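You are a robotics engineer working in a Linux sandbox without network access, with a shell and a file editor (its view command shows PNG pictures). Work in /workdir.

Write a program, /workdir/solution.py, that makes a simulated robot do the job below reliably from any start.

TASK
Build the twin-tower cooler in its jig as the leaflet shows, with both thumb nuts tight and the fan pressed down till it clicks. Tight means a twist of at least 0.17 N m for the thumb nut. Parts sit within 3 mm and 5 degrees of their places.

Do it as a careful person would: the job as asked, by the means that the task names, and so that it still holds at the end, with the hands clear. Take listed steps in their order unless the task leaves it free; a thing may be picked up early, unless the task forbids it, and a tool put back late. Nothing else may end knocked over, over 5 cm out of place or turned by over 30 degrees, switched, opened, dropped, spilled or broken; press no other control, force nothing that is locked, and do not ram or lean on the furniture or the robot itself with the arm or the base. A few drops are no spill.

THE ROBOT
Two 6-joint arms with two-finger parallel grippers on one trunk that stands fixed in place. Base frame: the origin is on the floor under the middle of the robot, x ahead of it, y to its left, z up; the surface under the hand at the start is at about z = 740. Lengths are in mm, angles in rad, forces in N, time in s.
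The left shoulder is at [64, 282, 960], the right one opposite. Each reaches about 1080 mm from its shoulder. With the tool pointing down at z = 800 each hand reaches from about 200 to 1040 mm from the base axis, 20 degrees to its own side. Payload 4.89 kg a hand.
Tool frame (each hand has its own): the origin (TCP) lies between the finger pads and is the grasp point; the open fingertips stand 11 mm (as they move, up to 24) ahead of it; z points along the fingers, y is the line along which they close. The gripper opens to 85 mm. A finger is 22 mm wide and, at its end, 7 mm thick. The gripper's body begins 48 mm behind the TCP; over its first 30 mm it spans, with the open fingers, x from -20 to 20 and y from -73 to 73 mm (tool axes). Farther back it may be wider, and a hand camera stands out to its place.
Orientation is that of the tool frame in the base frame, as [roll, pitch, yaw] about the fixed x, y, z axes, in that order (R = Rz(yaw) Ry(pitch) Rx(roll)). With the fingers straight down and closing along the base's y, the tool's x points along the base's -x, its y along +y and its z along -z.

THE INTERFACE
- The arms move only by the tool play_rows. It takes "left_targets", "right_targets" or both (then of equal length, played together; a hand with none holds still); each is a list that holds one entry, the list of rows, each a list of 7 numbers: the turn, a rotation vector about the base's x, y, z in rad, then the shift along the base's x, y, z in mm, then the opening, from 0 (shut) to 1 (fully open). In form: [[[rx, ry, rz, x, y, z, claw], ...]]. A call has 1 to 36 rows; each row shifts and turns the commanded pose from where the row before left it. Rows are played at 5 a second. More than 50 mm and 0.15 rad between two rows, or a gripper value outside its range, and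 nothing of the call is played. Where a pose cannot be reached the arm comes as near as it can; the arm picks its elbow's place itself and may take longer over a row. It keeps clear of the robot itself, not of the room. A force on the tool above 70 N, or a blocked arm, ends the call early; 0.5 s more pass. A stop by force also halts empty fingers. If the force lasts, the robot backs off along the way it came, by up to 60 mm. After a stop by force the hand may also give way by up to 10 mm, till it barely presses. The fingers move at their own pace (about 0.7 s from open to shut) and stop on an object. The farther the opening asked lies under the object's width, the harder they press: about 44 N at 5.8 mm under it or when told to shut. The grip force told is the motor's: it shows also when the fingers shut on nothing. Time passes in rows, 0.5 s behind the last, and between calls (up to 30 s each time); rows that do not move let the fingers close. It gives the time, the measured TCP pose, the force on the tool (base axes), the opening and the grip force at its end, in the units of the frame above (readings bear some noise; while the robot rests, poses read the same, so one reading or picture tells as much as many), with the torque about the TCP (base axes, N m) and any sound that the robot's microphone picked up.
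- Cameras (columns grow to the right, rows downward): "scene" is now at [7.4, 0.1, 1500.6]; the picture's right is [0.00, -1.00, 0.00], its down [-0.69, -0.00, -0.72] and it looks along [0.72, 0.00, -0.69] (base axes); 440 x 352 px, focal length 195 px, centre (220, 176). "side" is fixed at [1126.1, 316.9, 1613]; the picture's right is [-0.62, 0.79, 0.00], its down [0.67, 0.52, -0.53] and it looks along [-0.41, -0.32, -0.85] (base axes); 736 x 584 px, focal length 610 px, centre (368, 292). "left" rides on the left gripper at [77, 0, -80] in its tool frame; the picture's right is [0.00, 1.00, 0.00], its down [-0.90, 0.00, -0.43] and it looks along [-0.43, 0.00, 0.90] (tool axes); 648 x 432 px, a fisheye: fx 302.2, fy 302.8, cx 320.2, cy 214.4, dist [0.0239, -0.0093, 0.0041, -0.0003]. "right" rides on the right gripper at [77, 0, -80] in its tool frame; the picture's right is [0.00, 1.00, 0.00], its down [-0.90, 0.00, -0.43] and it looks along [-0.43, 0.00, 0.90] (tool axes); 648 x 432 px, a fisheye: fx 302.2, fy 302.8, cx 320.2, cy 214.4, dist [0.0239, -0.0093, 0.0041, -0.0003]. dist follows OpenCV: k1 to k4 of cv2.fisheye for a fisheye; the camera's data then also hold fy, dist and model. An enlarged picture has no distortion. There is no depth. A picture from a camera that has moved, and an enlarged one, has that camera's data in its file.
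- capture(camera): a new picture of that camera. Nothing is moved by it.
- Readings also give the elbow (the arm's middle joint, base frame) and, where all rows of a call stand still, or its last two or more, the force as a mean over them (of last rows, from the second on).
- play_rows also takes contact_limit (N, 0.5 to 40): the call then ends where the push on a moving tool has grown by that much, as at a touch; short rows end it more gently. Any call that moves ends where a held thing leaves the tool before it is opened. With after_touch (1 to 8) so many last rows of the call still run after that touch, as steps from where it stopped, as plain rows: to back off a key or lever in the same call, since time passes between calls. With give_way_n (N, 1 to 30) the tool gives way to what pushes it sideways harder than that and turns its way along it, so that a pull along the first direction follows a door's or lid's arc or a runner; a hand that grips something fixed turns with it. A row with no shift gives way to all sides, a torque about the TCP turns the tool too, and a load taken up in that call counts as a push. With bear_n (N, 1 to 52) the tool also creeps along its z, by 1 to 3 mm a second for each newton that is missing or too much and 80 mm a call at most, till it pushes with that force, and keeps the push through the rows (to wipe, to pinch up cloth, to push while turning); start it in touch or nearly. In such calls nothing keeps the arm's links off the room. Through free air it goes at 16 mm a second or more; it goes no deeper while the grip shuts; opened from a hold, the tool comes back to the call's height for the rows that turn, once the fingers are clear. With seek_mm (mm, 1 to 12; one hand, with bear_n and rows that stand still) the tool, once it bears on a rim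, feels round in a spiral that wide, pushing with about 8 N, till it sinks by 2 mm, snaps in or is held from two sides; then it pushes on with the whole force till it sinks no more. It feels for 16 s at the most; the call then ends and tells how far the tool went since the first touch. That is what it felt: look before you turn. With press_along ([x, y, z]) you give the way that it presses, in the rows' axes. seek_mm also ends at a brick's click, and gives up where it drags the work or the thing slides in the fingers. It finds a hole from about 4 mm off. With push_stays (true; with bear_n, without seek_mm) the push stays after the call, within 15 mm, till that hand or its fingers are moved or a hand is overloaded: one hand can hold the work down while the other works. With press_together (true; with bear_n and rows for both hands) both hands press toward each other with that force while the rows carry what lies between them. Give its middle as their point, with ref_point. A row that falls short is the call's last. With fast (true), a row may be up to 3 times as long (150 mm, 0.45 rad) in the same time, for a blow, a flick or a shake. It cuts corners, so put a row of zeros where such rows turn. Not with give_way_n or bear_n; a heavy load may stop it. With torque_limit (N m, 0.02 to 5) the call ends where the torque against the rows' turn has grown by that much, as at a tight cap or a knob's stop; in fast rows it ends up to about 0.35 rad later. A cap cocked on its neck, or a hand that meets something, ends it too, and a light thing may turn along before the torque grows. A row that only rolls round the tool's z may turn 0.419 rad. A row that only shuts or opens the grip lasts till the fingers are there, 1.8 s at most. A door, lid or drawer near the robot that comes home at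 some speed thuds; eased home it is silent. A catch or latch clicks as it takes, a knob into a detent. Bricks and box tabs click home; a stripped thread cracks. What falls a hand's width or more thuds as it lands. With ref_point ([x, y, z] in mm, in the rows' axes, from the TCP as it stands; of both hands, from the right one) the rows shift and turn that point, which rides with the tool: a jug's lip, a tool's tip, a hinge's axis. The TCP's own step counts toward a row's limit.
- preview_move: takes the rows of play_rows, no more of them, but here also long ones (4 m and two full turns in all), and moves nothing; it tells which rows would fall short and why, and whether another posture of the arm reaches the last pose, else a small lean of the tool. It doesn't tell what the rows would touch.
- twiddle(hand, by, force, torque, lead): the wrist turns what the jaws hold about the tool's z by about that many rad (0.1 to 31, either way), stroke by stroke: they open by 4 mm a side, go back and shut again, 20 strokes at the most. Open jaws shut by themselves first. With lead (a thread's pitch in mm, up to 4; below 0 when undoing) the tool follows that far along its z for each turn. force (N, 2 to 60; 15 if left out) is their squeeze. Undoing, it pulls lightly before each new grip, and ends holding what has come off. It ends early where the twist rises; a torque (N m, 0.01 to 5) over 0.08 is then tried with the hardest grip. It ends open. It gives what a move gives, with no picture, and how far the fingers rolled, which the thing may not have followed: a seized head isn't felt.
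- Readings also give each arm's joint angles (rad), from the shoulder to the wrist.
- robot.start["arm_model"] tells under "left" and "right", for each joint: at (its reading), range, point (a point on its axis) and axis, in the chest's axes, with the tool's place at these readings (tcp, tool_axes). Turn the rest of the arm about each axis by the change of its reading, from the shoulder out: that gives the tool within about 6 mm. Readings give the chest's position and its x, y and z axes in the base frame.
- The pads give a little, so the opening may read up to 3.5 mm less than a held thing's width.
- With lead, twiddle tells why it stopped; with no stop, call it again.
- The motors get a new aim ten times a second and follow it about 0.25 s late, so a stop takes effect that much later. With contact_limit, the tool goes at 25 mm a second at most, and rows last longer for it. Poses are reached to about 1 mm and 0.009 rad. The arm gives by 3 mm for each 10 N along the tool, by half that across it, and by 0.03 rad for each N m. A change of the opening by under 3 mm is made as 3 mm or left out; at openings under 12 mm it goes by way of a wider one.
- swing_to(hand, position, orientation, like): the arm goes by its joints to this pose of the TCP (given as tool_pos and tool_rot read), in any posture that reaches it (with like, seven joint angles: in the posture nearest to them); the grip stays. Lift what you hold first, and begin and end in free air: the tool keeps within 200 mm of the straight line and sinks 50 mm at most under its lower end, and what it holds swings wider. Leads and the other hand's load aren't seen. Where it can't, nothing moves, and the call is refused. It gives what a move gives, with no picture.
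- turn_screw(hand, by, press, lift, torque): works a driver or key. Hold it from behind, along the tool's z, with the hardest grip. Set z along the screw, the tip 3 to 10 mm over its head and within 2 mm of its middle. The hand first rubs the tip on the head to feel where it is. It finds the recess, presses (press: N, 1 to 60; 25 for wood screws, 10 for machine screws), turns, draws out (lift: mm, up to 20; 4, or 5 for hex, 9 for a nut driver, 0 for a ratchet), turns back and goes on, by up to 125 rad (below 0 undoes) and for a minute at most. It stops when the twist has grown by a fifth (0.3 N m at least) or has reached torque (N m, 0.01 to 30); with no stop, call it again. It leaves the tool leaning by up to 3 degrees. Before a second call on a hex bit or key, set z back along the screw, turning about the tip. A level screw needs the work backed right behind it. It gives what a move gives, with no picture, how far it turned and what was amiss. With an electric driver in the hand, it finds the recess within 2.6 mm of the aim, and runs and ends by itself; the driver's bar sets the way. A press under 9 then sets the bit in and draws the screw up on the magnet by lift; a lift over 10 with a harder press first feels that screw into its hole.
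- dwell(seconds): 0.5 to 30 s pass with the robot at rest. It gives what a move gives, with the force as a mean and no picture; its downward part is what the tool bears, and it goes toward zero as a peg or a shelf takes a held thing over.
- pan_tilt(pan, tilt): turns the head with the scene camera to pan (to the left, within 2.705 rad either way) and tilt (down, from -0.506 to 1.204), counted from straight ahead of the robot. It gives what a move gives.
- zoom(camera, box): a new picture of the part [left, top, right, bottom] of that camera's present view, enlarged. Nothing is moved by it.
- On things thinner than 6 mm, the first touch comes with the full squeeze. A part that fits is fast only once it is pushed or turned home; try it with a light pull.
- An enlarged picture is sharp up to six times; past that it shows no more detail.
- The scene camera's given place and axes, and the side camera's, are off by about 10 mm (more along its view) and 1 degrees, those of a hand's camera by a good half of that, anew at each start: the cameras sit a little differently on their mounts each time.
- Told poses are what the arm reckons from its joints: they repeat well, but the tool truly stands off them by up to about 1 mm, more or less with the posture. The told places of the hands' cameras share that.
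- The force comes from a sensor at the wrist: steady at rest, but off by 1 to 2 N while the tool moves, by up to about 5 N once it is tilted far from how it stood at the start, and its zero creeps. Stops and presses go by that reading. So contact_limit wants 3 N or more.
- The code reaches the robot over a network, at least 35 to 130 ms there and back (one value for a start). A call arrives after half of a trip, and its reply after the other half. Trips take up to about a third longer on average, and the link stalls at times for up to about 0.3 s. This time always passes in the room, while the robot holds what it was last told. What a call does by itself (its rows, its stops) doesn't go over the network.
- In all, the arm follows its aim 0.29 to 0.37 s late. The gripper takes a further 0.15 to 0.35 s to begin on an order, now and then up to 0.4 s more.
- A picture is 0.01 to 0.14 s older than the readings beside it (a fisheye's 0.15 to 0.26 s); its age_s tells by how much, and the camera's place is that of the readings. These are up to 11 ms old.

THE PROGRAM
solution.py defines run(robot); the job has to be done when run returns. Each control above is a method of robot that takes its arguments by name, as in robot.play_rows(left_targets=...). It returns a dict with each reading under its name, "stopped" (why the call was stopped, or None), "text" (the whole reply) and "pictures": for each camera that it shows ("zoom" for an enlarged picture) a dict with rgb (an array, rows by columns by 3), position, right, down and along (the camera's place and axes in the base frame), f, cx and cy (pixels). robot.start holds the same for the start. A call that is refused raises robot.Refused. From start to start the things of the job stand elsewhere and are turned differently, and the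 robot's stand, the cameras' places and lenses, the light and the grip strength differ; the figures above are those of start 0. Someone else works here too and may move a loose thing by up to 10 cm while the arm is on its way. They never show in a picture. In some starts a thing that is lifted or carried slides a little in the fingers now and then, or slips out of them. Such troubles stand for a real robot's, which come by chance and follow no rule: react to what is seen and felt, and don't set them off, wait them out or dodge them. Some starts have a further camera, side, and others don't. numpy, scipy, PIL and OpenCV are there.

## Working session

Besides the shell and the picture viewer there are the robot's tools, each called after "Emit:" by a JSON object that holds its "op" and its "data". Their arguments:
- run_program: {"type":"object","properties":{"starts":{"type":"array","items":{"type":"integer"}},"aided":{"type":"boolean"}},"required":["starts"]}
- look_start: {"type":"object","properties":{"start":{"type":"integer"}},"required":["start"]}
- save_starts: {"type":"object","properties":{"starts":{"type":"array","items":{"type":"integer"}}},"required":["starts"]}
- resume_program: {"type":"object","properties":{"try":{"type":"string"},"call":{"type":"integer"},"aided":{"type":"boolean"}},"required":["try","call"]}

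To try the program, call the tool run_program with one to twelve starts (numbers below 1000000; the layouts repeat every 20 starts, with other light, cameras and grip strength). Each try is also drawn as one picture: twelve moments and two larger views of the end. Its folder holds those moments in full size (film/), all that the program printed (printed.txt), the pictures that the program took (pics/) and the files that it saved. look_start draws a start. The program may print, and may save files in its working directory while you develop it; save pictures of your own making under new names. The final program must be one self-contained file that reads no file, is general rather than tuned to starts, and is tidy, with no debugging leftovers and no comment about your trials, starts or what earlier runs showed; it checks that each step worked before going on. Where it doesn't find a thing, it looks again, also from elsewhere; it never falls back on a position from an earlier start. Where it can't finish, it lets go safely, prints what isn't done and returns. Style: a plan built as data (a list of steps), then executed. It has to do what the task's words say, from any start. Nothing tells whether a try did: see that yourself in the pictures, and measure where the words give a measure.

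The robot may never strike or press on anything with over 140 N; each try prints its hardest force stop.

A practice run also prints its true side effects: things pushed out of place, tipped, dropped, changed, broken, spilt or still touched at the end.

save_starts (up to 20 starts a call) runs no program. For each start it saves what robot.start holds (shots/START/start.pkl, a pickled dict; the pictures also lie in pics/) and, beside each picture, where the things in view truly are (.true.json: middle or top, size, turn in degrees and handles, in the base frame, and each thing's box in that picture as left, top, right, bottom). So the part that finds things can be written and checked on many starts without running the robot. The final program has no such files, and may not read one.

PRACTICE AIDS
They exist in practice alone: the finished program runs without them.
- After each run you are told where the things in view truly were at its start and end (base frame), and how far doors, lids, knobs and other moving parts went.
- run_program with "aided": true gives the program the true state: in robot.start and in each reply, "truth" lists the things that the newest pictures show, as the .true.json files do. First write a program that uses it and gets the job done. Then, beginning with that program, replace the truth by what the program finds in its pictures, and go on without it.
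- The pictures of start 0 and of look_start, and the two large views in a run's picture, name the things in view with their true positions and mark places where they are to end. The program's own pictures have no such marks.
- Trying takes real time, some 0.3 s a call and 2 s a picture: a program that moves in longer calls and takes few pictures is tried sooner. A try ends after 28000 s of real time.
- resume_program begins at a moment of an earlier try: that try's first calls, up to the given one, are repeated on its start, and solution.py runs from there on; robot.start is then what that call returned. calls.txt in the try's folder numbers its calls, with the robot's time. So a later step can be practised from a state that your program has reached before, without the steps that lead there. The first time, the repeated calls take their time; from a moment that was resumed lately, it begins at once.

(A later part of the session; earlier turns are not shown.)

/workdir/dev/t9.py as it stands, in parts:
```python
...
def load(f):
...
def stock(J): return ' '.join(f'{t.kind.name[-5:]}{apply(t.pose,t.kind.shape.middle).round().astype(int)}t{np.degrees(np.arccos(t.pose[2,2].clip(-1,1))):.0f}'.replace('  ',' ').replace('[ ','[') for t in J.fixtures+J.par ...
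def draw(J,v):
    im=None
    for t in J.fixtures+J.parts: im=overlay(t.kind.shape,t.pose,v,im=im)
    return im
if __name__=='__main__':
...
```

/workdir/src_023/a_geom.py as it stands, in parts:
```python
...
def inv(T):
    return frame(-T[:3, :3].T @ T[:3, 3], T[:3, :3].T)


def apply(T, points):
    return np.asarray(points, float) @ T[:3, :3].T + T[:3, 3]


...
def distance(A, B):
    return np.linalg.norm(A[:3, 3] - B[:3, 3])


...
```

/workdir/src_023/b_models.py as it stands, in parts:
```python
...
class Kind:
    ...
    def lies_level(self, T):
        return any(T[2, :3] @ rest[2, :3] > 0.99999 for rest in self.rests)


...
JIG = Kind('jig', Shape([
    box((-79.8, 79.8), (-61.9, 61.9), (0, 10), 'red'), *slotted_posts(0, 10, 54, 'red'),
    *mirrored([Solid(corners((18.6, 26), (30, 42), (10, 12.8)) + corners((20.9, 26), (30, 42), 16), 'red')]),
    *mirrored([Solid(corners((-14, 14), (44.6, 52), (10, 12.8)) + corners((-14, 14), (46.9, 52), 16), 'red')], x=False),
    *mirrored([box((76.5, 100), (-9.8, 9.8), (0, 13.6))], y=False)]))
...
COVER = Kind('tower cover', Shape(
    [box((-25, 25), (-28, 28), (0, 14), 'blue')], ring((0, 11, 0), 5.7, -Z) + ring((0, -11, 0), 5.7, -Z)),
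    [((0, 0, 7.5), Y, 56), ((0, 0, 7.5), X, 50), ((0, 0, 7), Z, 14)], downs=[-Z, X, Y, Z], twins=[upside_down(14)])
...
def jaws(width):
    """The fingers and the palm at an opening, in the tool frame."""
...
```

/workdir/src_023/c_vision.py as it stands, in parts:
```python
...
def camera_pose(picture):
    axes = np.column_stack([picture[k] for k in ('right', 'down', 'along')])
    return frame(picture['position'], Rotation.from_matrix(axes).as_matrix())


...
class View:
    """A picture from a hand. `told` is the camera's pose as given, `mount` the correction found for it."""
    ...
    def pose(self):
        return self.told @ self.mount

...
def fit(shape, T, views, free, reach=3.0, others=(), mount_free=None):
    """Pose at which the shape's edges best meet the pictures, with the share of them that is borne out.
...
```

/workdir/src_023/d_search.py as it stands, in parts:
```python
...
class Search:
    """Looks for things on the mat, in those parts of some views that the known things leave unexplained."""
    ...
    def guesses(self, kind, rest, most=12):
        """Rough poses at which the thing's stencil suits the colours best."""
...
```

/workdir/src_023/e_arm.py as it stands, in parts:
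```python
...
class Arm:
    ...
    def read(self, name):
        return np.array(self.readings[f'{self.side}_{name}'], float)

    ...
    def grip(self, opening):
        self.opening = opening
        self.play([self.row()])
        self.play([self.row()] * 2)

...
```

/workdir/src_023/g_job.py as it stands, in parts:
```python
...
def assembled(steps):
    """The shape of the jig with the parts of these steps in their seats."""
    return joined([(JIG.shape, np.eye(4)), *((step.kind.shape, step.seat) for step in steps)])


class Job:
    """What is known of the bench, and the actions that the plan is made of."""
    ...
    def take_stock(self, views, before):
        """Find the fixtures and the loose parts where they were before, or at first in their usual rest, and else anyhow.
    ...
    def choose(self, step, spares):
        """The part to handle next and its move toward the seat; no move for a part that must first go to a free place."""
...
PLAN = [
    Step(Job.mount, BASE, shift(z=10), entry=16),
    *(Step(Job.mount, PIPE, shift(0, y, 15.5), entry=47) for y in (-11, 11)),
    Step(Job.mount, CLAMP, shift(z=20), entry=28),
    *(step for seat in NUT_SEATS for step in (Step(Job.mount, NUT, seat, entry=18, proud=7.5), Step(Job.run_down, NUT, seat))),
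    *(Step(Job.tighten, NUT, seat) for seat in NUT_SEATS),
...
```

View /workdir/m.png

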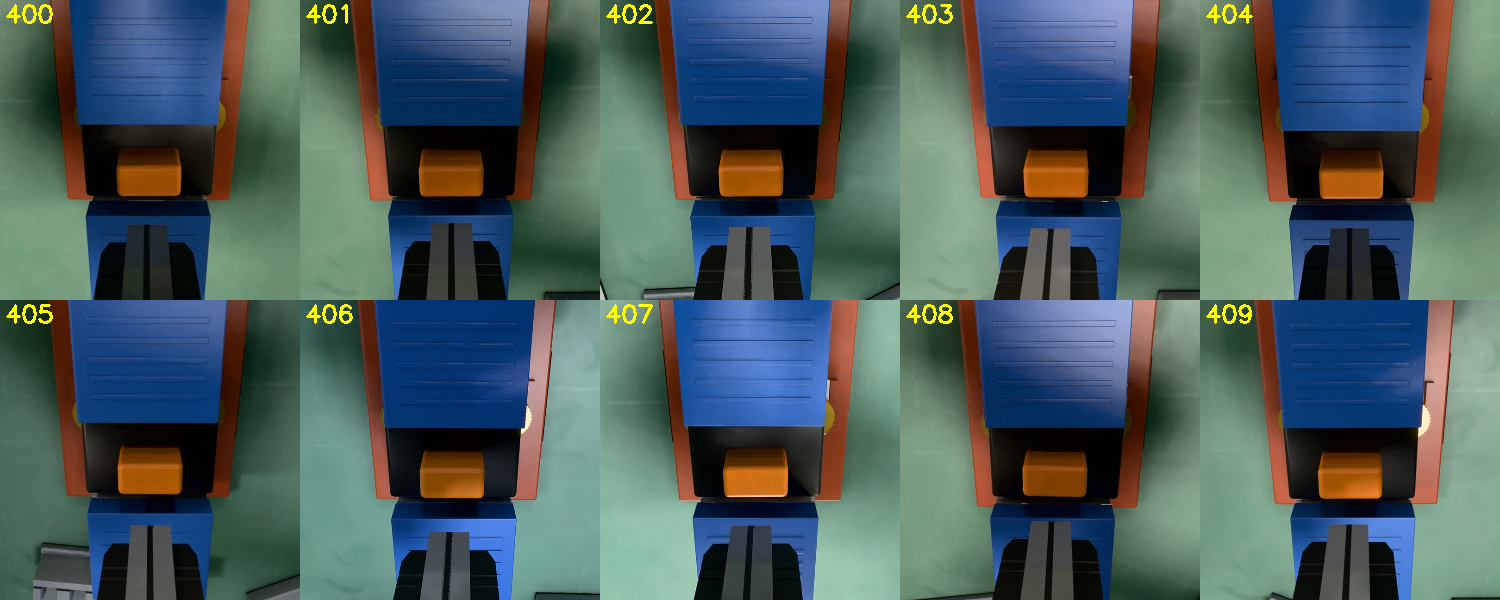

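Emit:
{"op": "run_program", "data": {"starts": [410,411,412,413,414,415,416,417,418,419]}}

```text
start 410: the program ran to its end; ended at 1051 s after 352 calls; force stops 0; side effects: none; picture: runs/024_start410/film.png
truly, at the start (base frame, mm): grooved base middle [497.0, 218.0, 754.0], turned -73.0 degrees; clamp block middle [582.0, 179.0, 750.0], turned 0.0 degrees; u-shaped heat pipe middle [675.0, 332.0, 801.0], turned -77.0 degrees; u-shaped heat pipe middle [740.0, 347.0, 801.0], turned -77.0 degrees; fin pack middle [541.0, 78.0, 755.0], turned 115.0 degrees; fin pack middle [556.0, -127.0, 755.0], turned 11.0 degrees; fin pack middle [769.0, -31.0, 755.0], turned -3.0 degrees; fin pack middle [608.0, -223.0, 755.0], turned -137.0 degrees; tower cover middle [614.0, -34.0, 747.0], turned -175.0 degrees; tower cover middle [507.0, -251.0, 747.0], turned -128.0 degrees; thumb nut middle [799.0, 81.0, 751.0], turned 138.0 degrees; thumb nut middle [711.0, -106.0, 751.0], turned 69.0 degrees; tower fan middle [519.0, 330.0, 767.0], turned -176.0 degrees; fan rest middle [584.0, 324.0, 753.0], turned -92.0 degrees; pipe holder middle [719.0, 342.0, 760.0], turned -77.0 degrees
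truly, at the end (base frame, mm): grooved base middle [680.0, 100.0, 764.0], turned -89.0 degrees; clamp block middle [680.0, 100.0, 770.0], turned 91.0 degrees; u-shaped heat pipe middle [691.0, 100.0, 809.0], turned -90.0 degrees; u-shaped heat pipe middle [669.0, 100.0, 809.0], turned -90.0 degrees; fin pack middle [680.0, 146.0, 809.0], turned 90.0 degrees; fin pack middle [680.0, 146.0, 839.0], turned 90.0 degrees; fin pack middle [680.0, 54.0, 809.0], turned -90.0 degrees; fin pack middle [681.0, 54.0, 839.0], turned -90.0 degrees; tower cover middle [679.0, 146.0, 861.0], turned -90.0 degrees; tower cover middle [680.0, 54.0, 861.0], turned -90.0 degrees; thumb nut middle [647.0, 99.0, 781.0], turned -117.0 degrees; thumb nut middle [713.0, 100.0, 781.0], turned 143.0 degrees; tower fan middle [680.0, 100.0, 823.0], turned 90.0 degrees; fan rest middle [584.0, 324.0, 753.0], turned -92.0 degrees
Setback: the fingers missed the thumb nut
The cooler is built.

start 411: the program ran to its end; ended at 929 s after 316 calls; force stops 0; side effects: none; picture: runs/024_start411/film.png
truly, at the start (base frame, mm): grooved base middle [570.0, 170.0, 754.0], turned -164.0 degrees; clamp block middle [536.0, 70.0, 750.0], turned -93.0 degrees; u-shaped heat pipe middle [710.0, 281.0, 801.0], turned -81.0 degrees; u-shaped heat pipe middle [775.0, 290.0, 801.0], turned -81.0 degrees; fin pack middle [552.0, -55.0, 755.0], turned -138.0 degrees; fin pack middle [666.0, -355.0, 755.0], turned 7.0 degrees; fin pack middle [685.0, -104.0, 755.0], turned -16.0 degrees; fin pack middle [755.0, -301.0, 755.0], turned -155.0 degrees; tower cover middle [591.0, -239.0, 747.0], turned 67.0 degrees; tower cover middle [464.0, -109.0, 747.0], turned 153.0 degrees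; thumb nut middle [763.0, -105.0, 751.0], turned 22.0 degrees; thumb nut middle [640.0, 191.0, 751.0], turned -145.0 degrees; tower fan middle [503.0, 300.0, 775.0], turned 38.0 degrees; fan rest middle [479.0, 272.0, 753.0], turned -86.0 degrees; pipe holder middle [754.0, 287.0, 760.0], turned -81.0 degrees; cooler leaflet middle [964.0, 18.0, 873.0], turned -89.0 degrees
truly, at the end (base frame, mm): grooved base middle [680.0, 50.0, 764.0], turned -90.0 degrees; clamp block middle [679.0, 50.0, 770.0], turned -89.0 degrees; u-shaped heat pipe middle [691.0, 50.0, 809.0], turned -90.0 degrees; u-shaped heat pipe middle [669.0, 50.0, 809.0], turned -90.0 degrees; fin pack middle [680.0, 96.0, 809.0], turned -90.0 degrees; fin pack middle [680.0, 4.0, 839.0], turned 91.0 degrees; fin pack middle [680.0, 4.0, 809.0], turned -90.0 degrees; fin pack middle [681.0, 96.0, 839.0], turned -90.0 degrees; tower cover middle [680.0, 4.0, 861.0], turned 90.0 degrees; tower cover middle [680.0, 96.0, 861.0], turned 90.0 degrees; thumb nut middle [713.0, 50.0, 781.0], turned 98.0 degrees; thumb nut middle [647.0, 50.0, 781.0], turned -64.0 degrees; tower fan middle [679.0, 50.0, 823.0], turned 91.0 degrees; fan rest middle [479.0, 272.0, 753.0], turned -86.0 degrees
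The cooler is built.

start 412: the program ran to its end; ended at 1018 s after 343 calls; force stops 0; side effects: none; picture: runs/024_start412/film.png
truly, at the start (base frame, mm): grooved base middle [415.0, 151.0, 754.0], turned 180.0 degrees; clamp block middle [474.0, 13.0, 750.0], turned -167.0 degrees; u-shaped heat pipe middle [644.0, 229.0, 801.0], turned -117.0 degrees; u-shaped heat pipe middle [702.0, 198.0, 801.0], turned -117.0 degrees; fin pack middle [735.0, -274.0, 755.0], turned -164.0 degrees; fin pack middle [452.0, -113.0, 755.0], turned 65.0 degrees; fin pack middle [601.0, -266.0, 755.0], turned 39.0 degrees; fin pack middle [759.0, 69.0, 755.0], turned -23.0 degrees; tower cover middle [574.0, -147.0, 747.0], turned 140.0 degrees; tower cover middle [742.0, -114.0, 747.0], turned 91.0 degrees; thumb nut middle [552.0, -49.0, 751.0], turned -144.0 degrees; thumb nut middle [433.0, -179.0, 751.0], turned -8.0 degrees; tower fan middle [525.0, 144.0, 775.0], turned -58.0 degrees; pipe holder middle [683.0, 208.0, 760.0], turned -117.0 degrees; fan rest middle [500.0, 181.0, 753.0], turned -97.0 degrees; cooler leaflet middle [925.0, 41.0, 873.0], turned -91.0 degrees
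truly, at the end (base frame, mm): grooved base middle [630.0, 0.0, 764.0], turned 91.0 degrees; clamp block middle [631.0, 0.0, 770.0], turned -90.0 degrees; u-shaped heat pipe middle [619.0, 0.0, 809.0], turned -90.0 degrees; u-shaped heat pipe middle [641.0, 0.0, 809.0], turned -90.0 degrees; fin pack middle [630.0, -46.0, 839.0], turned -90.0 degrees; fin pack middle [631.0, -46.0, 809.0], turned 90.0 degrees; fin pack middle [631.0, 46.0, 839.0], turned 90.0 degrees; fin pack middle [630.0, 46.0, 809.0], turned -90.0 degrees; tower cover middle [630.0, -46.0, 861.0], turned 90.0 degrees; tower cover middle [630.0, 46.0, 861.0], turned 90.0 degrees; thumb nut middle [597.0, 0.0, 781.0], turned -64.0 degrees; thumb nut middle [663.0, 0.0, 781.0], turned 70.0 degrees; tower fan middle [631.0, 0.0, 823.0], turned -90.0 degrees
Setback: the fin pack is not where it was
The cooler is built.

start 413: the program ran to its end; ended at 935 s after 318 calls; force stops 0; side effects: none; picture: runs/024_start413/film.png
truly, at the start (base frame, mm): grooved base middle [518.0, -205.0, 754.0], turned -157.0 degrees; clamp block middle [518.0, 16.0, 750.0], turned -31.0 degrees; u-shaped heat pipe middle [688.0, 166.0, 801.0], turned -64.0 degrees; u-shaped heat pipe middle [747.0, 195.0, 801.0], turned -64.0 degrees; fin pack middle [624.0, -195.0, 755.0], turned 175.0 degrees; fin pack middle [686.0, -362.0, 755.0], turned -130.0 degrees; fin pack middle [535.0, -332.0, 755.0], turned 121.0 degrees; fin pack middle [768.0, -198.0, 755.0], turned -46.0 degrees; tower cover middle [575.0, -86.0, 747.0], turned 63.0 degrees; tower cover middle [791.0, -315.0, 747.0], turned -179.0 degrees; thumb nut middle [514.0, -450.0, 751.0], turned -158.0 degrees; thumb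 nut middle [632.0, -293.0, 751.0], turned 20.0 degrees; tower fan middle [762.0, -46.0, 767.0], turned -2.0 degrees; fan rest middle [560.0, 165.0, 753.0], turned -90.0 degrees; pipe holder middle [728.0, 185.0, 760.0], turned -64.0 degrees; cooler leaflet middle [950.0, -8.0, 873.0], turned -87.0 degrees
truly, at the end (base frame, mm): grooved base middle [680.0, -50.0, 764.0], turned -89.0 degrees; clamp block middle [680.0, -50.0, 770.0], turned -89.0 degrees; u-shaped heat pipe middle [691.0, -50.0, 809.0], turned -90.0 degrees; u-shaped heat pipe middle [669.0, -50.0, 809.0], turned -90.0 degrees; fin pack middle [680.0, -4.0, 809.0], turned 90.0 degrees; fin pack middle [680.0, -5.0, 839.0], turned -90.0 degrees; fin pack middle [681.0, -96.0, 839.0], turned 90.0 degrees; fin pack middle [681.0, -96.0, 809.0], turned -90.0 degrees; tower cover middle [681.0, -4.0, 861.0], turned 90.0 degrees; tower cover middle [681.0, -96.0, 861.0], turned -90.0 degrees; thumb nut middle [713.0, -50.0, 781.0], turned -84.0 degrees; thumb nut middle [647.0, -50.0, 781.0], turned 93.0 degrees; tower fan middle [680.0, -50.0, 823.0], turned -90.0 degrees
The cooler is built.

start 414: the program ran to its end; ended at 1111 s after 391 calls; force stops 0; side effects: none; picture: runs/024_start414/film.png
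truly, at the start (base frame, mm): grooved base middle [465.0, 189.0, 754.0], turned -14.0 degrees; clamp block middle [585.0, 166.0, 750.0], turned -104.0 degrees; u-shaped heat pipe middle [670.0, 245.0, 801.0], turned -84.0 degrees; u-shaped heat pipe middle [736.0, 252.0, 801.0], turned -84.0 degrees; fin pack middle [759.0, -77.0, 755.0], turned -154.0 degrees; fin pack middle [505.0, -159.0, 755.0], turned -174.0 degrees; fin pack middle [501.0, -1.0, 755.0], turned -43.0 degrees; fin pack middle [715.0, -218.0, 755.0], turned -56.0 degrees; tower cover middle [644.0, -108.0, 747.0], turned -5.0 degrees; tower cover middle [485.0, -323.0, 747.0], turned -106.0 degrees; thumb nut middle [569.0, -63.0, 751.0], turned -75.0 degrees; thumb nut middle [599.0, -230.0, 751.0], turned -35.0 degrees; tower fan middle [488.0, 90.0, 759.0], turned -63.0 degrees; pipe holder middle [715.0, 250.0, 760.0], turned -84.0 degrees; fan rest middle [560.0, 265.0, 753.0], turned -90.0 degrees
truly, at the end (base frame, mm): grooved base middle [680.0, 50.0, 764.0], turned -90.0 degrees; clamp block middle [679.0, 49.0, 770.0], turned -90.0 degrees; u-shaped heat pipe middle [691.0, 50.0, 809.0], turned -90.0 degrees; u-shaped heat pipe middle [669.0, 50.0, 809.0], turned -90.0 degrees; fin pack middle [680.0, 96.0, 809.0], turned -90.0 degrees; fin pack middle [680.0, 96.0, 839.0], turned -90.0 degrees; fin pack middle [680.0, 4.0, 809.0], turned -90.0 degrees; fin pack middle [680.0, 4.0, 839.0], turned -90.0 degrees; tower cover middle [680.0, 96.0, 861.0], turned -90.0 degrees; tower cover middle [679.0, 4.0, 861.0], turned -90.0 degrees; thumb nut middle [647.0, 49.0, 781.0], turned 1.0 degrees; thumb nut middle [713.0, 50.0, 781.0], turned 71.0 degrees; tower fan middle [679.0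, 49.0, 823.0], turned -90.0 degrees
Setback: a part slipped out of the right hand
The cooler is built.

start 415: the program ran to its end; ended at 1241 s after 421 calls; force stops 0; side effects: none; picture: runs/024_start415/film.png
truly, at the start (base frame, mm): grooved base middle [581.0, 256.0, 754.0], turned 76.0 degrees; clamp block middle [533.0, 104.0, 750.0], turned 107.0 degrees; u-shaped heat pipe middle [683.0, 350.0, 801.0], turned -85.0 degrees; u-shaped heat pipe middle [748.0, 355.0, 801.0], turned -85.0 degrees; fin pack middle [560.0, -134.0, 755.0], turned 138.0 degrees; fin pack middle [685.0, -222.0, 755.0], turned 6.0 degrees; fin pack middle [786.0, -56.0, 755.0], turned -28.0 degrees; fin pack middle [604.0, -318.0, 755.0], turned 149.0 degrees; tower cover middle [881.0, -206.0, 747.0], turned 141.0 degrees; tower cover middle [653.0, -77.0, 747.0], turned 123.0 degrees; thumb nut middle [639.0, 187.0, 751.0], turned 2.0 degrees; thumb nut middle [796.0, -216.0, 751.0], turned 62.0 degrees; tower fan middle [518.0, 358.0, 759.0], turned 173.0 degrees; fan rest middle [601.0, 385.0, 753.0], turned -66.0 degrees; pipe holder middle [727.0, 354.0, 760.0], turned -85.0 degrees
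truly, at the end (base frame, mm): grooved base middle [730.0, 100.0, 764.0], turned 91.0 degrees; clamp block middle [730.0, 100.0, 770.0], turned 90.0 degrees; u-shaped heat pipe middle [719.0, 100.0, 809.0], turned -90.0 degrees; u-shaped heat pipe middle [741.0, 100.0, 809.0], turned -90.0 degrees; fin pack middle [730.0, 145.0, 839.0], turned 90.0 degrees; fin pack middle [730.0, 54.0, 809.0], turned 90.0 degrees; fin pack middle [730.0, 146.0, 809.0], turned -90.0 degrees; fin pack middle [730.0, 53.0, 839.0], turned 90.0 degrees; tower cover middle [730.0, 54.0, 861.0], turned 90.0 degrees; tower cover middle [729.0, 146.0, 861.0], turned 90.0 degrees; thumb nut middle [697.0, 99.0, 781.0], turned 78.0 degrees; thumb nut middle [763.0, 100.0, 781.0], turned -74.0 degrees; tower fan middle [730.0, 100.0, 823.0], turned 90.0 degrees; fan rest middle [601.0, 385.0, 753.0], turned -66.0 degrees
Setback: a part slipped out of the right hand
Setback: the fin pack is not where it was
Setback: a part slipped out of the right hand
The cooler is built.

start 416: the program ran to its end; ended at 1086 s after 371 calls; force stops 0; side effects: none; picture: runs/024_start416/film.png
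truly, at the start (base frame, mm): grooved base middle [662.0, 47.0, 754.0], turned 62.0 degrees; clamp block middle [693.0, -158.0, 750.0], turned -144.0 degrees; u-shaped heat pipe middle [829.0, 244.0, 801.0], turned -87.0 degrees; u-shaped heat pipe middle [895.0, 247.0, 801.0], turned -87.0 degrees; fin pack middle [725.0, -323.0, 755.0], turned -148.0 degrees; fin pack middle [952.0, -62.0, 755.0], turned 2.0 degrees; fin pack middle [779.0, -171.0, 755.0], turned -9.0 degrees; fin pack middle [934.0, -332.0, 755.0], turned 89.0 degrees; tower cover middle [958.0, -155.0, 747.0], turned 33.0 degrees; tower cover middle [633.0, -271.0, 747.0], turned -139.0 degrees; thumb nut middle [744.0, -253.0, 751.0], turned 33.0 degrees; thumb nut middle [616.0, -107.0, 751.0], turned 156.0 degrees; tower fan middle [875.0, -6.0, 775.0], turned -16.0 degrees; fan rest middle [710.0, 215.0, 753.0], turned -90.0 degrees
truly, at the end (base frame, mm): grooved base middle [830.0, 0.0, 764.0], turned 91.0 degrees; clamp block middle [830.0, 0.0, 770.0], turned -89.0 degrees; u-shaped heat pipe middle [841.0, 0.0, 809.0], turned -90.0 degrees; u-shaped heat pipe middle [819.0, 0.0, 809.0], turned -90.0 degrees; fin pack middle [830.0, 46.0, 839.0], turned -90.0 degrees; fin pack middle [830.0, 46.0, 809.0], turned 90.0 degrees; fin pack middle [831.0, -46.0, 809.0], turned -90.0 degrees; fin pack middle [831.0, -46.0, 839.0], turned 90.0 degrees; tower cover middle [830.0, 45.0, 861.0], turned 90.0 degrees; tower cover middle [830.0, -46.0, 861.0], turned -90.0 degrees; thumb nut middle [863.0, 0.0, 781.0], turned -105.0 degrees; thumb nut middle [797.0, -1.0, 781.0], turned -117.0 degrees; tower fan middle [830.0, 0.0, 823.0], turned 90.0 degrees
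Setback: the clamp block does not sit right in the fingers
The cooler is built.

start 417: the program ran to its end; ended at 1284 s after 436 calls; force stops 0; side effects: none; picture: runs/024_start417/film.png
truly, at the start (base frame, mm): grooved base middle [608.0, 182.0, 754.0], turned 93.0 degrees; clamp block middle [517.0, -69.0, 750.0], turned 114.0 degrees; u-shaped heat pipe middle [670.0, 295.0, 801.0], turned -96.0 degrees; u-shaped heat pipe middle [735.0, 288.0, 801.0], turned -96.0 degrees; fin pack middle [764.0, -81.0, 755.0], turned -135.0 degrees; fin pack middle [650.0, -133.0, 755.0], turned -76.0 degrees; fin pack middle [878.0, -233.0, 755.0], turned -73.0 degrees; fin pack middle [788.0, -309.0, 755.0], turned 33.0 degrees; tower cover middle [525.0, -209.0, 747.0], turned 1.0 degrees; tower cover middle [636.0, -367.0, 747.0], turned -30.0 degrees; thumb nut middle [789.0, 66.0, 751.0], turned -84.0 degrees; thumb nut middle [688.0, -216.0, 751.0], turned -18.0 degrees; tower fan middle [630.0, -44.0, 766.0], turned -90.0 degrees; fan rest middle [560.0, 265.0, 753.0], turned -90.0 degrees; pipe holder middle [714.0, 290.0, 760.0], turned -96.0 degrees; cooler leaflet middle [976.0, 58.0, 873.0], turned -81.0 degrees
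truly, at the end (base frame, mm): grooved base middle [680.0, 50.0, 764.0], turned 91.0 degrees; clamp block middle [680.0, 50.0, 770.0], turned 91.0 degrees; u-shaped heat pipe middle [669.0, 50.0, 809.0], turned -90.0 degrees; u-shaped heat pipe middle [691.0, 50.0, 809.0], turned -90.0 degrees; fin pack middle [680.0, 96.0, 809.0], turned -90.0 degrees; fin pack middle [680.0, 4.0, 809.0], turned -90.0 degrees; fin pack middle [680.0, 96.0, 839.0], turned -90.0 degrees; fin pack middle [681.0, 4.0, 839.0], turned 90.0 degrees; tower cover middle [542.0, -181.0, 747.0], turned 7.0 degrees; tower cover middle [636.0, -367.0, 747.0], turned -30.0 degrees; thumb nut middle [647.0, 50.0, 781.0], turned -2.0 degrees; thumb nut middle [713.0, 50.0, 781.0], turned 64.0 degrees; tower fan middle [519.0, 59.0, 759.0], turned 0.0 degrees
Setback: a part slipped out of the right hand
Setback: the fin pack is not where it was
Setback: a part slipped out of the left hand
Setback: the tower cover can be neither gripped nor pushed
Setback: the tower cover can be neither gripped nor pushed
Setback: the tower cover can be neither gripped nor pushed
Setback: the tower cover can be neither gripped nor pushed
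Setback: the tower cover can be neither gripped nor pushed
Not done: mount tower cover, mount fan, press fan

start 418: the program ran to its end; ended at 1008 s after 352 calls; force stops 0; side effects: none; picture: runs/024_start418/film.png
truly, at the start (base frame, mm): grooved base middle [650.0, 210.0, 754.0], turned -88.0 degrees; clamp block middle [532.0, 107.0, 750.0], turned -6.0 degrees; u-shaped heat pipe middle [694.0, 311.0, 801.0], turned -88.0 degrees; u-shaped heat pipe middle [760.0, 314.0, 801.0], turned -88.0 degrees; fin pack middle [769.0, -87.0, 755.0], turned -64.0 degrees; fin pack middle [852.0, 66.0, 755.0], turned 4.0 degrees; fin pack middle [835.0, 172.0, 755.0], turned -127.0 degrees; fin pack middle [921.0, -242.0, 755.0], turned 62.0 degrees; tower cover middle [673.0, -54.0, 747.0], turned -57.0 degrees; tower cover middle [725.0, -220.0, 747.0], turned 121.0 degrees; thumb nut middle [594.0, 71.0, 751.0], turned -123.0 degrees; thumb nut middle [639.0, -157.0, 751.0], turned -19.0 degrees; tower fan middle [548.0, 399.0, 761.0], turned 82.0 degrees; fan rest middle [575.0, 324.0, 753.0], turned -92.0 degrees; pipe holder middle [739.0, 313.0, 760.0], turned -88.0 degrees
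truly, at the end (base frame, mm): grooved base middle [730.0, 100.0, 764.0], turned -90.0 degrees; clamp block middle [729.0, 99.0, 770.0], turned -89.0 degrees; u-shaped heat pipe middle [719.0, 100.0, 809.0], turned -90.0 degrees; u-shaped heat pipe middle [741.0, 100.0, 809.0], turned -90.0 degrees; fin pack middle [730.0, 146.0, 839.0], turned -90.0 degrees; fin pack middle [730.0, 53.0, 809.0], turned 90.0 degrees; fin pack middle [730.0, 145.0, 809.0], turned 90.0 degrees; fin pack middle [731.0, 53.0, 839.0], turned 90.0 degrees; tower cover middle [730.0, 146.0, 861.0], turned -90.0 degrees; tower cover middle [731.0, 53.0, 861.0], turned 90.0 degrees; thumb nut middle [697.0, 100.0, 781.0], turned -45.0 degrees; thumb nut middle [763.0, 100.0, 781.0], turned 53.0 degrees; tower fan middle [729.0, 99.0, 823.0], turned -90.0 degrees; fan rest middle [575.0, 324.0, 753.0], turned -92.0 degrees
Setback: a part slipped out of the left hand
The cooler is built.

start 419: the program ran to its end; ended at 947 s after 337 calls; force stops 0; side effects: none; picture: runs/024_start419/film.png
truly, at the start (base frame, mm): grooved base middle [558.0, 263.0, 754.0], turned 27.0 degrees; clamp block middle [473.0, 210.0, 750.0], turned 163.0 degrees; u-shaped heat pipe middle [653.0, 415.0, 801.0], turned -103.0 degrees; u-shaped heat pipe middle [717.0, 400.0, 801.0], turned -103.0 degrees; fin pack middle [644.0, -3.0, 755.0], turned 102.0 degrees; fin pack middle [605.0, -168.0, 755.0], turned -48.0 degrees; fin pack middle [479.0, -146.0, 755.0], turned -82.0 degrees; fin pack middle [865.0, -195.0, 755.0], turned 131.0 degrees; tower cover middle [748.0, -71.0, 747.0], turned 46.0 degrees; tower cover middle [617.0, -298.0, 747.0], turned -6.0 degrees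; thumb nut middle [656.0, 293.0, 751.0], turned 39.0 degrees; thumb nut middle [526.0, -55.0, 751.0], turned -25.0 degrees; tower fan middle [485.0, 86.0, 759.0], turned 175.0 degrees; fan rest middle [560.0, 365.0, 753.0], turned -90.0 degrees; pipe holder middle [696.0, 405.0, 760.0], turned -103.0 degrees
truly, at the end (base frame, mm): grooved base middle [680.0, 150.0, 764.0], turned 90.0 degrees; clamp block middle [680.0, 150.0, 770.0], turned 90.0 degrees; u-shaped heat pipe middle [669.0, 150.0, 809.0], turned -90.0 degrees; u-shaped heat pipe middle [691.0, 150.0, 809.0], turned -90.0 degrees; fin pack middle [681.0, 195.0, 809.0], turned 90.0 degrees; fin pack middle [680.0, 104.0, 809.0], turned -91.0 degrees; fin pack middle [681.0, 196.0, 839.0], turned -90.0 degrees; fin pack middle [681.0, 104.0, 839.0], turned 90.0 degrees; tower cover middle [680.0, 196.0, 861.0], turned 90.0 degrees; tower cover middle [680.0, 103.0, 861.0], turned -90.0 degrees; thumb nut middle [647.0, 149.0, 781.0], turned 118.0 degrees; thumb nut middle [713.0, 150.0, 781.0], turned 49.0 degrees; tower fan middle [680.0, 150.0, 823.0], turned -90.0 degrees; fan rest middle [560.0, 365.0, 753.0], turned -90.0 degrees
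Setback: the fan has not clicked home
The cooler is built.
```

View /workdir/runs/024_start417/film.png

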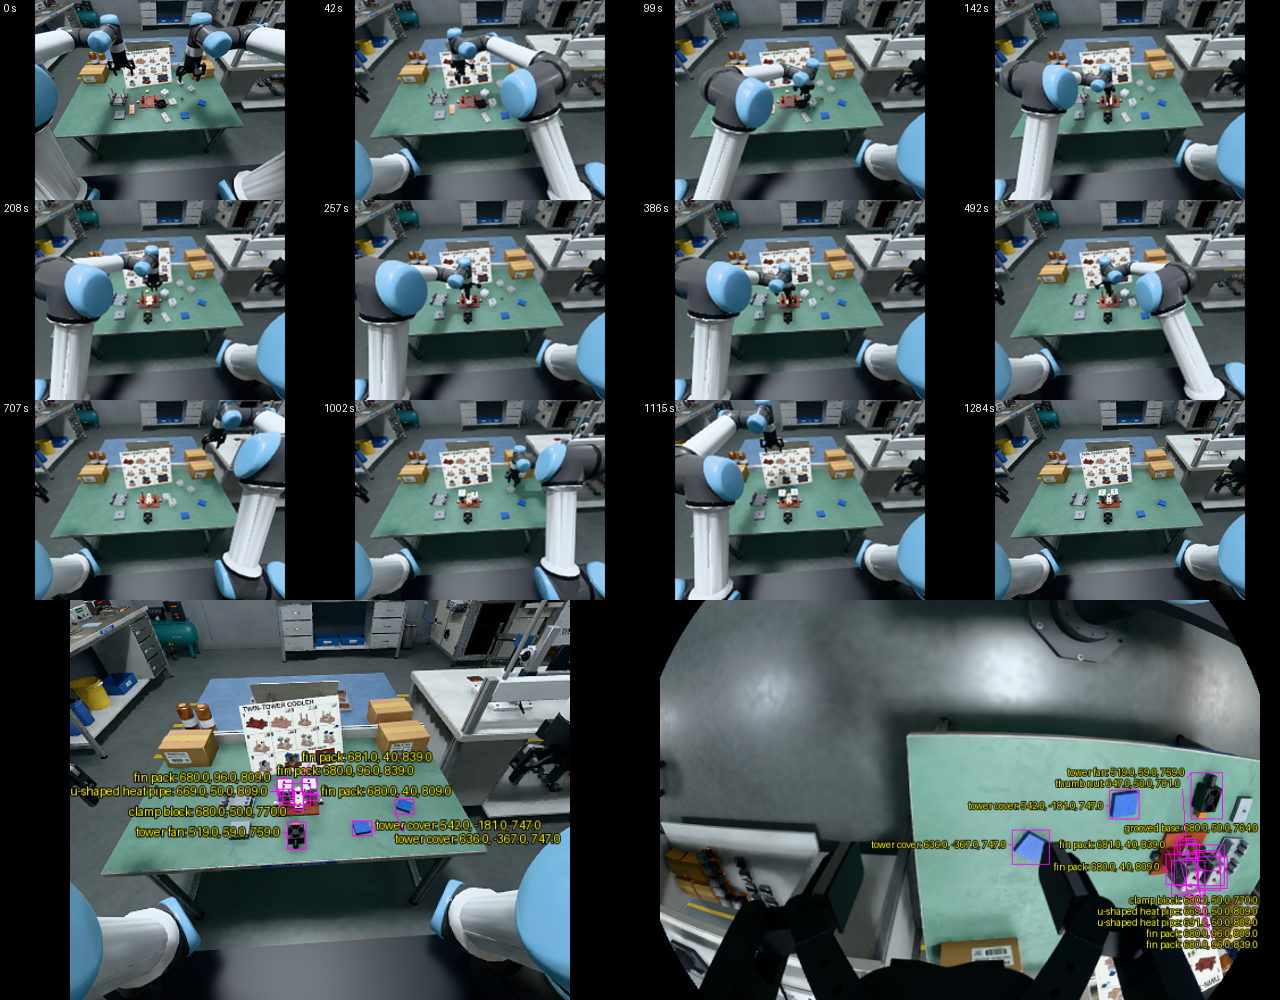

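```bash
cd /workdir; awk 'NR>=255' runs/024_start417/calls.txt | awk '{printf "%s:%s:%s ", $1,$2,substr($4,1,4)}' | cut -c1-3200; echo; ls runs/024_start417/pics/*zoom.png | wc -l; ls runs/024_start417/pics | tail -4; cat dev/t19.py | head -20
```

```text
255:840.8:play 256:840.9:zoom 257:844.3:play 258:844.4:zoom 259:847.6:play 260:847.7:zoom 261:851.1:play 262:851.3:zoom 263:855.2:play 264:858.4:play 265:858.6:zoom 266:862.0:play 267:862.1:zoom 268:865.3:play 269:865.4:zoom 270:868.8:play 271:869.0:zoom 272:899.9:play 273:900.0:zoom 274:903.6:play 275:903.8:zoom 276:907.4:play 277:907.5:zoom 278:940.5:play 279:940.6:zoom 280:942.1:play 281:944.7:play 282:946.2:play 283:947.4:play 284:948.8:play 285:951.9:play 286:952.0:zoom 287:953.6:play 288:960.5:play 289:961.9:play 290:963.1:play 291:964.8:play 292:965.3:zoom 293:971.0:play 294:971.1:zoom 295:972.6:play 296:975.1:play 297:976.5:play 298:977.7:play 299:979.0:play 300:983.6:play 301:983.7:zoom 302:985.3:play 303:990.2:play 304:992.0:play 305:993.2:play 306:995.1:play 307:996.5:play 308:996.9:zoom 309:1002.3:play 310:1002.4:zoom 311:1003.9:play 312:1006.5:play 313:1007.8:play 314:1009.0:play 315:1010.4:play 316:1014.7:play 317:1014.8:zoom 318:1016.5:play 319:1021.4:play 320:1023.2:play 321:1024.4:play 322:1026.3:play 323:1027.7:play 324:1028.1:zoom 325:1034.5:play 326:1041.3:play 327:1041.4:zoom 328:1042.9:play 329:1045.7:play 330:1047.7:play 331:1048.8:play 332:1050.2:play 333:1052.4:play 334:1053.4:play 335:1054.5:play 336:1057.1:play 337:1062.5:play 338:1062.6:zoom 339:1066.0:play 340:1066.1:zoom 341:1069.3:play 342:1069.5:zoom 343:1072.8:play 344:1073.0:zoom 345:1077.0:play 346:1080.2:play 347:1080.3:zoom 348:1083.7:play 349:1083.8:zoom 350:1087.0:play 351:1087.1:zoom 352:1090.5:play 353:1090.6:zoom 354:1100.1:play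 355:1101.2:play 356:1105.2:play 357:1107.8:play 358:1107.9:zoom 359:1111.3:play 360:1111.4:zoom 361:1114.6:play 362:1114.8:zoom 363:1118.2:play 364:1118.3:zoom 365:1122.3:play 366:1124.9:play 367:1125.0:zoom 368:1128.4:play 369:1128.5:zoom 370:1131.7:play 371:1131.8:zoom 372:1135.2:play 373:1135.4:zoom 374:1144.5:play 375:1145.7:play 376:1149.7:play 377:1152.2:play 378:1152.3:zoom 379:1155.7:play 380:1155.9:zoom 381:1159.1:play 382:1159.2:zoom 383:1162.6:play 384:1162.8:zoom 385:1166.8:play 386:1169.3:play 387:1169.5:zoom 388:1172.9:play 389:1173.0:zoom 390:1176.2:play 391:1176.3:zoom 392:1179.7:play 393:1179.9:zoom 394:1189.9:play 395:1191.0:play 396:1195.0:play 397:1197.6:play 398:1197.7:zoom 399:1201.1:play 400:1201.2:zoom 401:1204.4:play 402:1204.6:zoom 403:1208.0:play 404:1208.1:zoom 405:1212.1:play 406:1214.7:play 407:1214.8:zoom 408:1218.2:play 409:1218.3:zoom 410:1221.5:play 411:1221.7:zoom 412:1225.1:play 413:1225.2:zoom 414:1234.4:play 415:1235.5:play 416:1239.5:play 417:1242.1:play 418:1242.2:zoom 419:1245.6:play 420:1245.8:zoom 421:1249.0:play 422:1249.1:zoom 423:1252.5:play 424:1252.6:zoom 425:1256.6:play 426:1259.2:play 427:1259.3:zoom 428:1262.7:play 429:1262.8:zoom 430:1266.0:play 431:1266.2:zoom 432:1269.6:play 433:1269.7:zoom 434:1278.8:play 435:1279.9:play 436:1283.9:play 

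118
483_zoom.json
483_zoom.png
485_zoom.json
485_zoom.png
# crops round a point in all views: t19.py STOCKPKL x y z [half mm]
import sys
__name__='x'; exec(open('/workdir/dev/t9.py').read())
J,V=load(sys.argv[1]); p=np.array(sys.argv[2:5],float); r=float(sys.argv[5]) if sys.argv[5:] else 70; ims=[]; labs=[]
for v in V:
    c=v.project(p)
    if not v.contains(c): continue
    h=int(np.linalg.norm(v.project(p+r*v.pose[:3,0])-c)); c=c.astype(int)
    for im,L in ((np.ascontiguousarray(v.picture['rgb']),ims),(labels(likeness(v)),labs)):
        L.append(cv2.resize(cv2.copyMakeBorder(im,h*2,h*2,h*2,h*2,0)[c[1]+h:c[1]+3*h,c[0]+h:c[0]+3*h],(200,200)))
n=min(8,len(ims)); save(ims[-n:]+labs[-n:],n,w=200)
```

```bash
cd /workdir; cat runs/024_start417/pics/485_zoom.json | head -c 700; echo; ls runs/024_start417/pics/*zoom.png | xargs -n1 basename | cut -c1-3 | tr '\n' ' '; echo; cat dev/sv.py | head -40
```

```text
{"position": [442.6, -130.2, 1179.5], "right": [0.0006, 1.0, 0.0051], "down": [0.9026, -0.0028, 0.4305], "along": [0.4305, 0.0044, -0.9026], "f": 493.2, "cx": 324.4, "cy": 477.3, "age_s": 0.237}
006 009 011 014 018 020 023 025 028 030 033 037 040 042 045 054 062 070 077 080 088 096 099 107 114 116 124 131 134 142 148 151 175 179 186 188 195 197 219 221 230 238 251 253 255 257 260 263 265 267 269 272 274 278 285 291 294 301 303 305 307 310 312 314 316 319 321 323 325 333 339 341 348 355 358 365 372 375 387 389 391 393 396 398 400 402 407 409 412 414 417 419 421 423 428 430 432 434 437 439 442 444 449 451 453 455 458 460 462 464 470 472 474 476 479 481 483 485 
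import glob, json, os, pickle, sys, time
exec(''.join(open(f'/workdir/src/{n}.py').read() for n in ('a_geom','b_models','c_vision')))
if os.path.exists('/workdir/src/d_search.py'): exec(open('/workdir/src/d_search.py').read())
np.set_printoptions(precision=2,suppress=True,linewidth=170)
_m=open('/workdir/dev/meas.py').read(); exec(_m[_m.index('def overlay'):_m.index('def edge_scan')])
NAMES={'grooved base':BASE,'clamp block':CLAMP,'u-shaped heat pipe':PIPE,'fin pack':PACK,'tower cover':COVER,'thumb nut':NUT,'tower fan':FAN,'fan rest':REST,'pipe holder':HOLDER}
def truth(s):
    th={}
    for f in glob.glob(f'/workdir/shots/{s%20}/pics/*.true.json'):
        for x in json.load(open(f))['things']: th[(x['name'],tuple(x['centre']))]=x
    return list(th.values())
def survey(s):
    m={h:np.eye(4) for h in HANDS}
    D=pickle.load(open(sorted(glob.glob(f'/workdir/runs/*_start{s}/survey.pkl'))[-1],'rb'))
    V=[View(d['pic'],m[d['side']],d['pose'],jaws(85)) for d in D]
    return V

def survey(s,cal=False):
    m={h:np.eye(4) for h in HANDS}
    D=pickle.load(open(sorted(glob.glob(f'/workdir/runs/*_start{s}/survey.pkl'))[-1],'rb'))
    V=[View(d['pic'],m[d['side']],d['pose'],jaws(85)) for d in D]
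    for v,d in zip(V,D): v.side=d['side']; v.cal=d.get('cal',False)
    return V
PAL={'green':(0,120,0),'pale':(230,230,230),'blue':(0,0,255),'copper':(200,110,60),'brass':(230,220,0),'red':(255,0,0),'orange':(255,150,0),'black':(0,0,0)}
def labels(like):
    w=sum(like[c] for c in PAL)[...,None]
    return ((sum(like[c][...,None]*np.array(PAL[c]) for c in PAL)+np.array([255,0,255])*1e-3)/(w+1e-3)).astype('u1')
def calibrated(s,verbose=False):
    V=survey(s); S=Search(V[:8]); jig0=S.guesses(JIG,0,1)[0]; J=[]
    for side in HANDS:
        jig=jig0; C=[v for v in V if v.side==side]
        for reach in (14,6,6,2):
            jig,q=fit(JIG.shape,jig,C,[8,8,0,0,0,.1],reach,mount_free=[5,5,9,.01,.01,.01])
        J.append(jig)
        if verbose: print(s,side,jig[:3,3],round(np.degrees(heading(jig)),2),round(q,2),C[0].mount[:3,3],np.degrees(Rotation.from_matrix(C[0].mount[:3,:3]).as_rotvec()))
    return V,J[0]
def heading(T): return np.arctan2(T[1, 0], T[0, 0])
def wrap(angle): return (angle + np.pi) % (2 * np.pi) - np.pi
```

```bash
cd /workdir; cat > dev/t40.py <<'E'
# replay from the pictures of a plain run
import sys
__name__='x'; exec(open('/workdir/dev/t9.py').read())
def plain(run):
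    J=Job(Rb); F=sorted(glob.glob(f'/workdir/runs/{run}/pics/*_zoom.png'))
    def view(n,side,width=85):
        arm=J.arms[side=='r']; pic=json.load(open(F[n][:-3]+'json')); pic['rgb']=cv2.imread(F[n])[:,:,::-1].copy()
        return View(pic,arm.mount,camera_pose(pic)@inv(arm.eye),jaws(width))
    V=[view(n,s) for n,s in enumerate('llllrrrrrrrlll')]
    jig=Search(V[:8]).guesses(JIG,0)[0]
    for arm in J.arms[::-1]:
        own=[v for v in V if v.mount is arm.mount]
        for reach in (30, 20, 14, 6, 6, 2): jig=fit(JIG.shape, jig, own, [8, 8, 0, 0, 0, 0.1], reach, mount_free=[5, 5, 9, 0.01, 0.01, 0.01])[0]
    J.jig=jig
    return J,V,view,len(F)
E
cat > dev/t41.py <<'E'
exec(open('/workdir/dev/t40.py').read())
J,V,view,N=plain('024_start417')
J.take_stock(V,[]); print(stock(J))
J.built=[s for s in PLAN[:14] if s.action is Job.mount]; J.assembly=assembled(J.built); print([s.kind.name for s in J.built])
before=J.fixtures+[p for p in J.parts if p.kind is COVER and p.pose[1,3]<-300]
for k in range(5):
    W=[view(N-40+8*k+i,s) for i,s in enumerate('llllrrrr')]
    print(J.take_stock(W,before),stock(J)); before=J.fixtures+J.parts
    for p in J.parts: print(p.kind.name,p.pose[:3,3],p.pose[2,:3],p.kind.lies_level(p.pose),apply(p.pose,p.kind.shape.points)[:,2].min())
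    st=PLAN[14]; sp=sorted([p for p in J.parts if p.kind is COVER],key=lambda p:distance(p.pose,J.jig@st.seat))
    part,move=J.choose(st,sp); print(part.kind.name,move and (move.grip.arm.side,move.final))
    if k==1: break
E
time python dev/t41.py
```

```text
aflet[978 58 872]t0 older[714 291 760]t0  rest[560 266 752]t0  pipe[736 288 802]t1  pipe[670 296 801]t1 fan[630 -45 765]t101 cover[524 -210 747]t0 cover[635 -368 747]t0  pack[787 -310 756]t0  pack[877 -233 755]t0  pack[764 -81 755]t0  pack[650 -134 755]t0 block[517 -69 749]t0  base[608 182 754]t0 b nut[687 -217 751]t0 b nut[790 66 751]t0
['grooved base', 'heat pipe', 'heat pipe', 'clamp block', 'thumb nut', 'thumb nut', 'fin pack', 'fin pack', 'fin pack', 'fin pack']
([array([519.23,  59.15, 757.25])], np.True_) aflet[978 58 872]t0 older[714 291 760]t0  rest[560 266 752]t0 cover[635 -368 747]t0 cover[635 -368 747]t0 fan[519 59 757]t90
tower cover [ 635.24 -367.63  740.12] [0. 0. 1.] True 740.1207626109187
tower cover [ 635.24 -367.63  740.12] [0. 0. 1.] True 740.1207626109187
fan [466.43  59.37 757.25] [-1.  0.  0.] True 738.4464272973927
tower cover None
([], np.True_) aflet[978 58 872]t0 older[714 291 760]t0  rest[560 266 752]t0 fan[519 59 757]t90 cover[635 -368 747]t0 cover[635 -368 747]t0
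fan [466.53  59.39 756.99] [-1.  0.  0.] True 738.1866892915484
tower cover [ 635.31 -367.71  740.07] [0. 0. 1.] True 740.0717857014148
tower cover [ 635.31 -367.71  740.07] [0. 0. 1.] True 740.0717857014148
tower cover None
real	0m55.131s
user	0m56.446s
sys	0m0.590s
```

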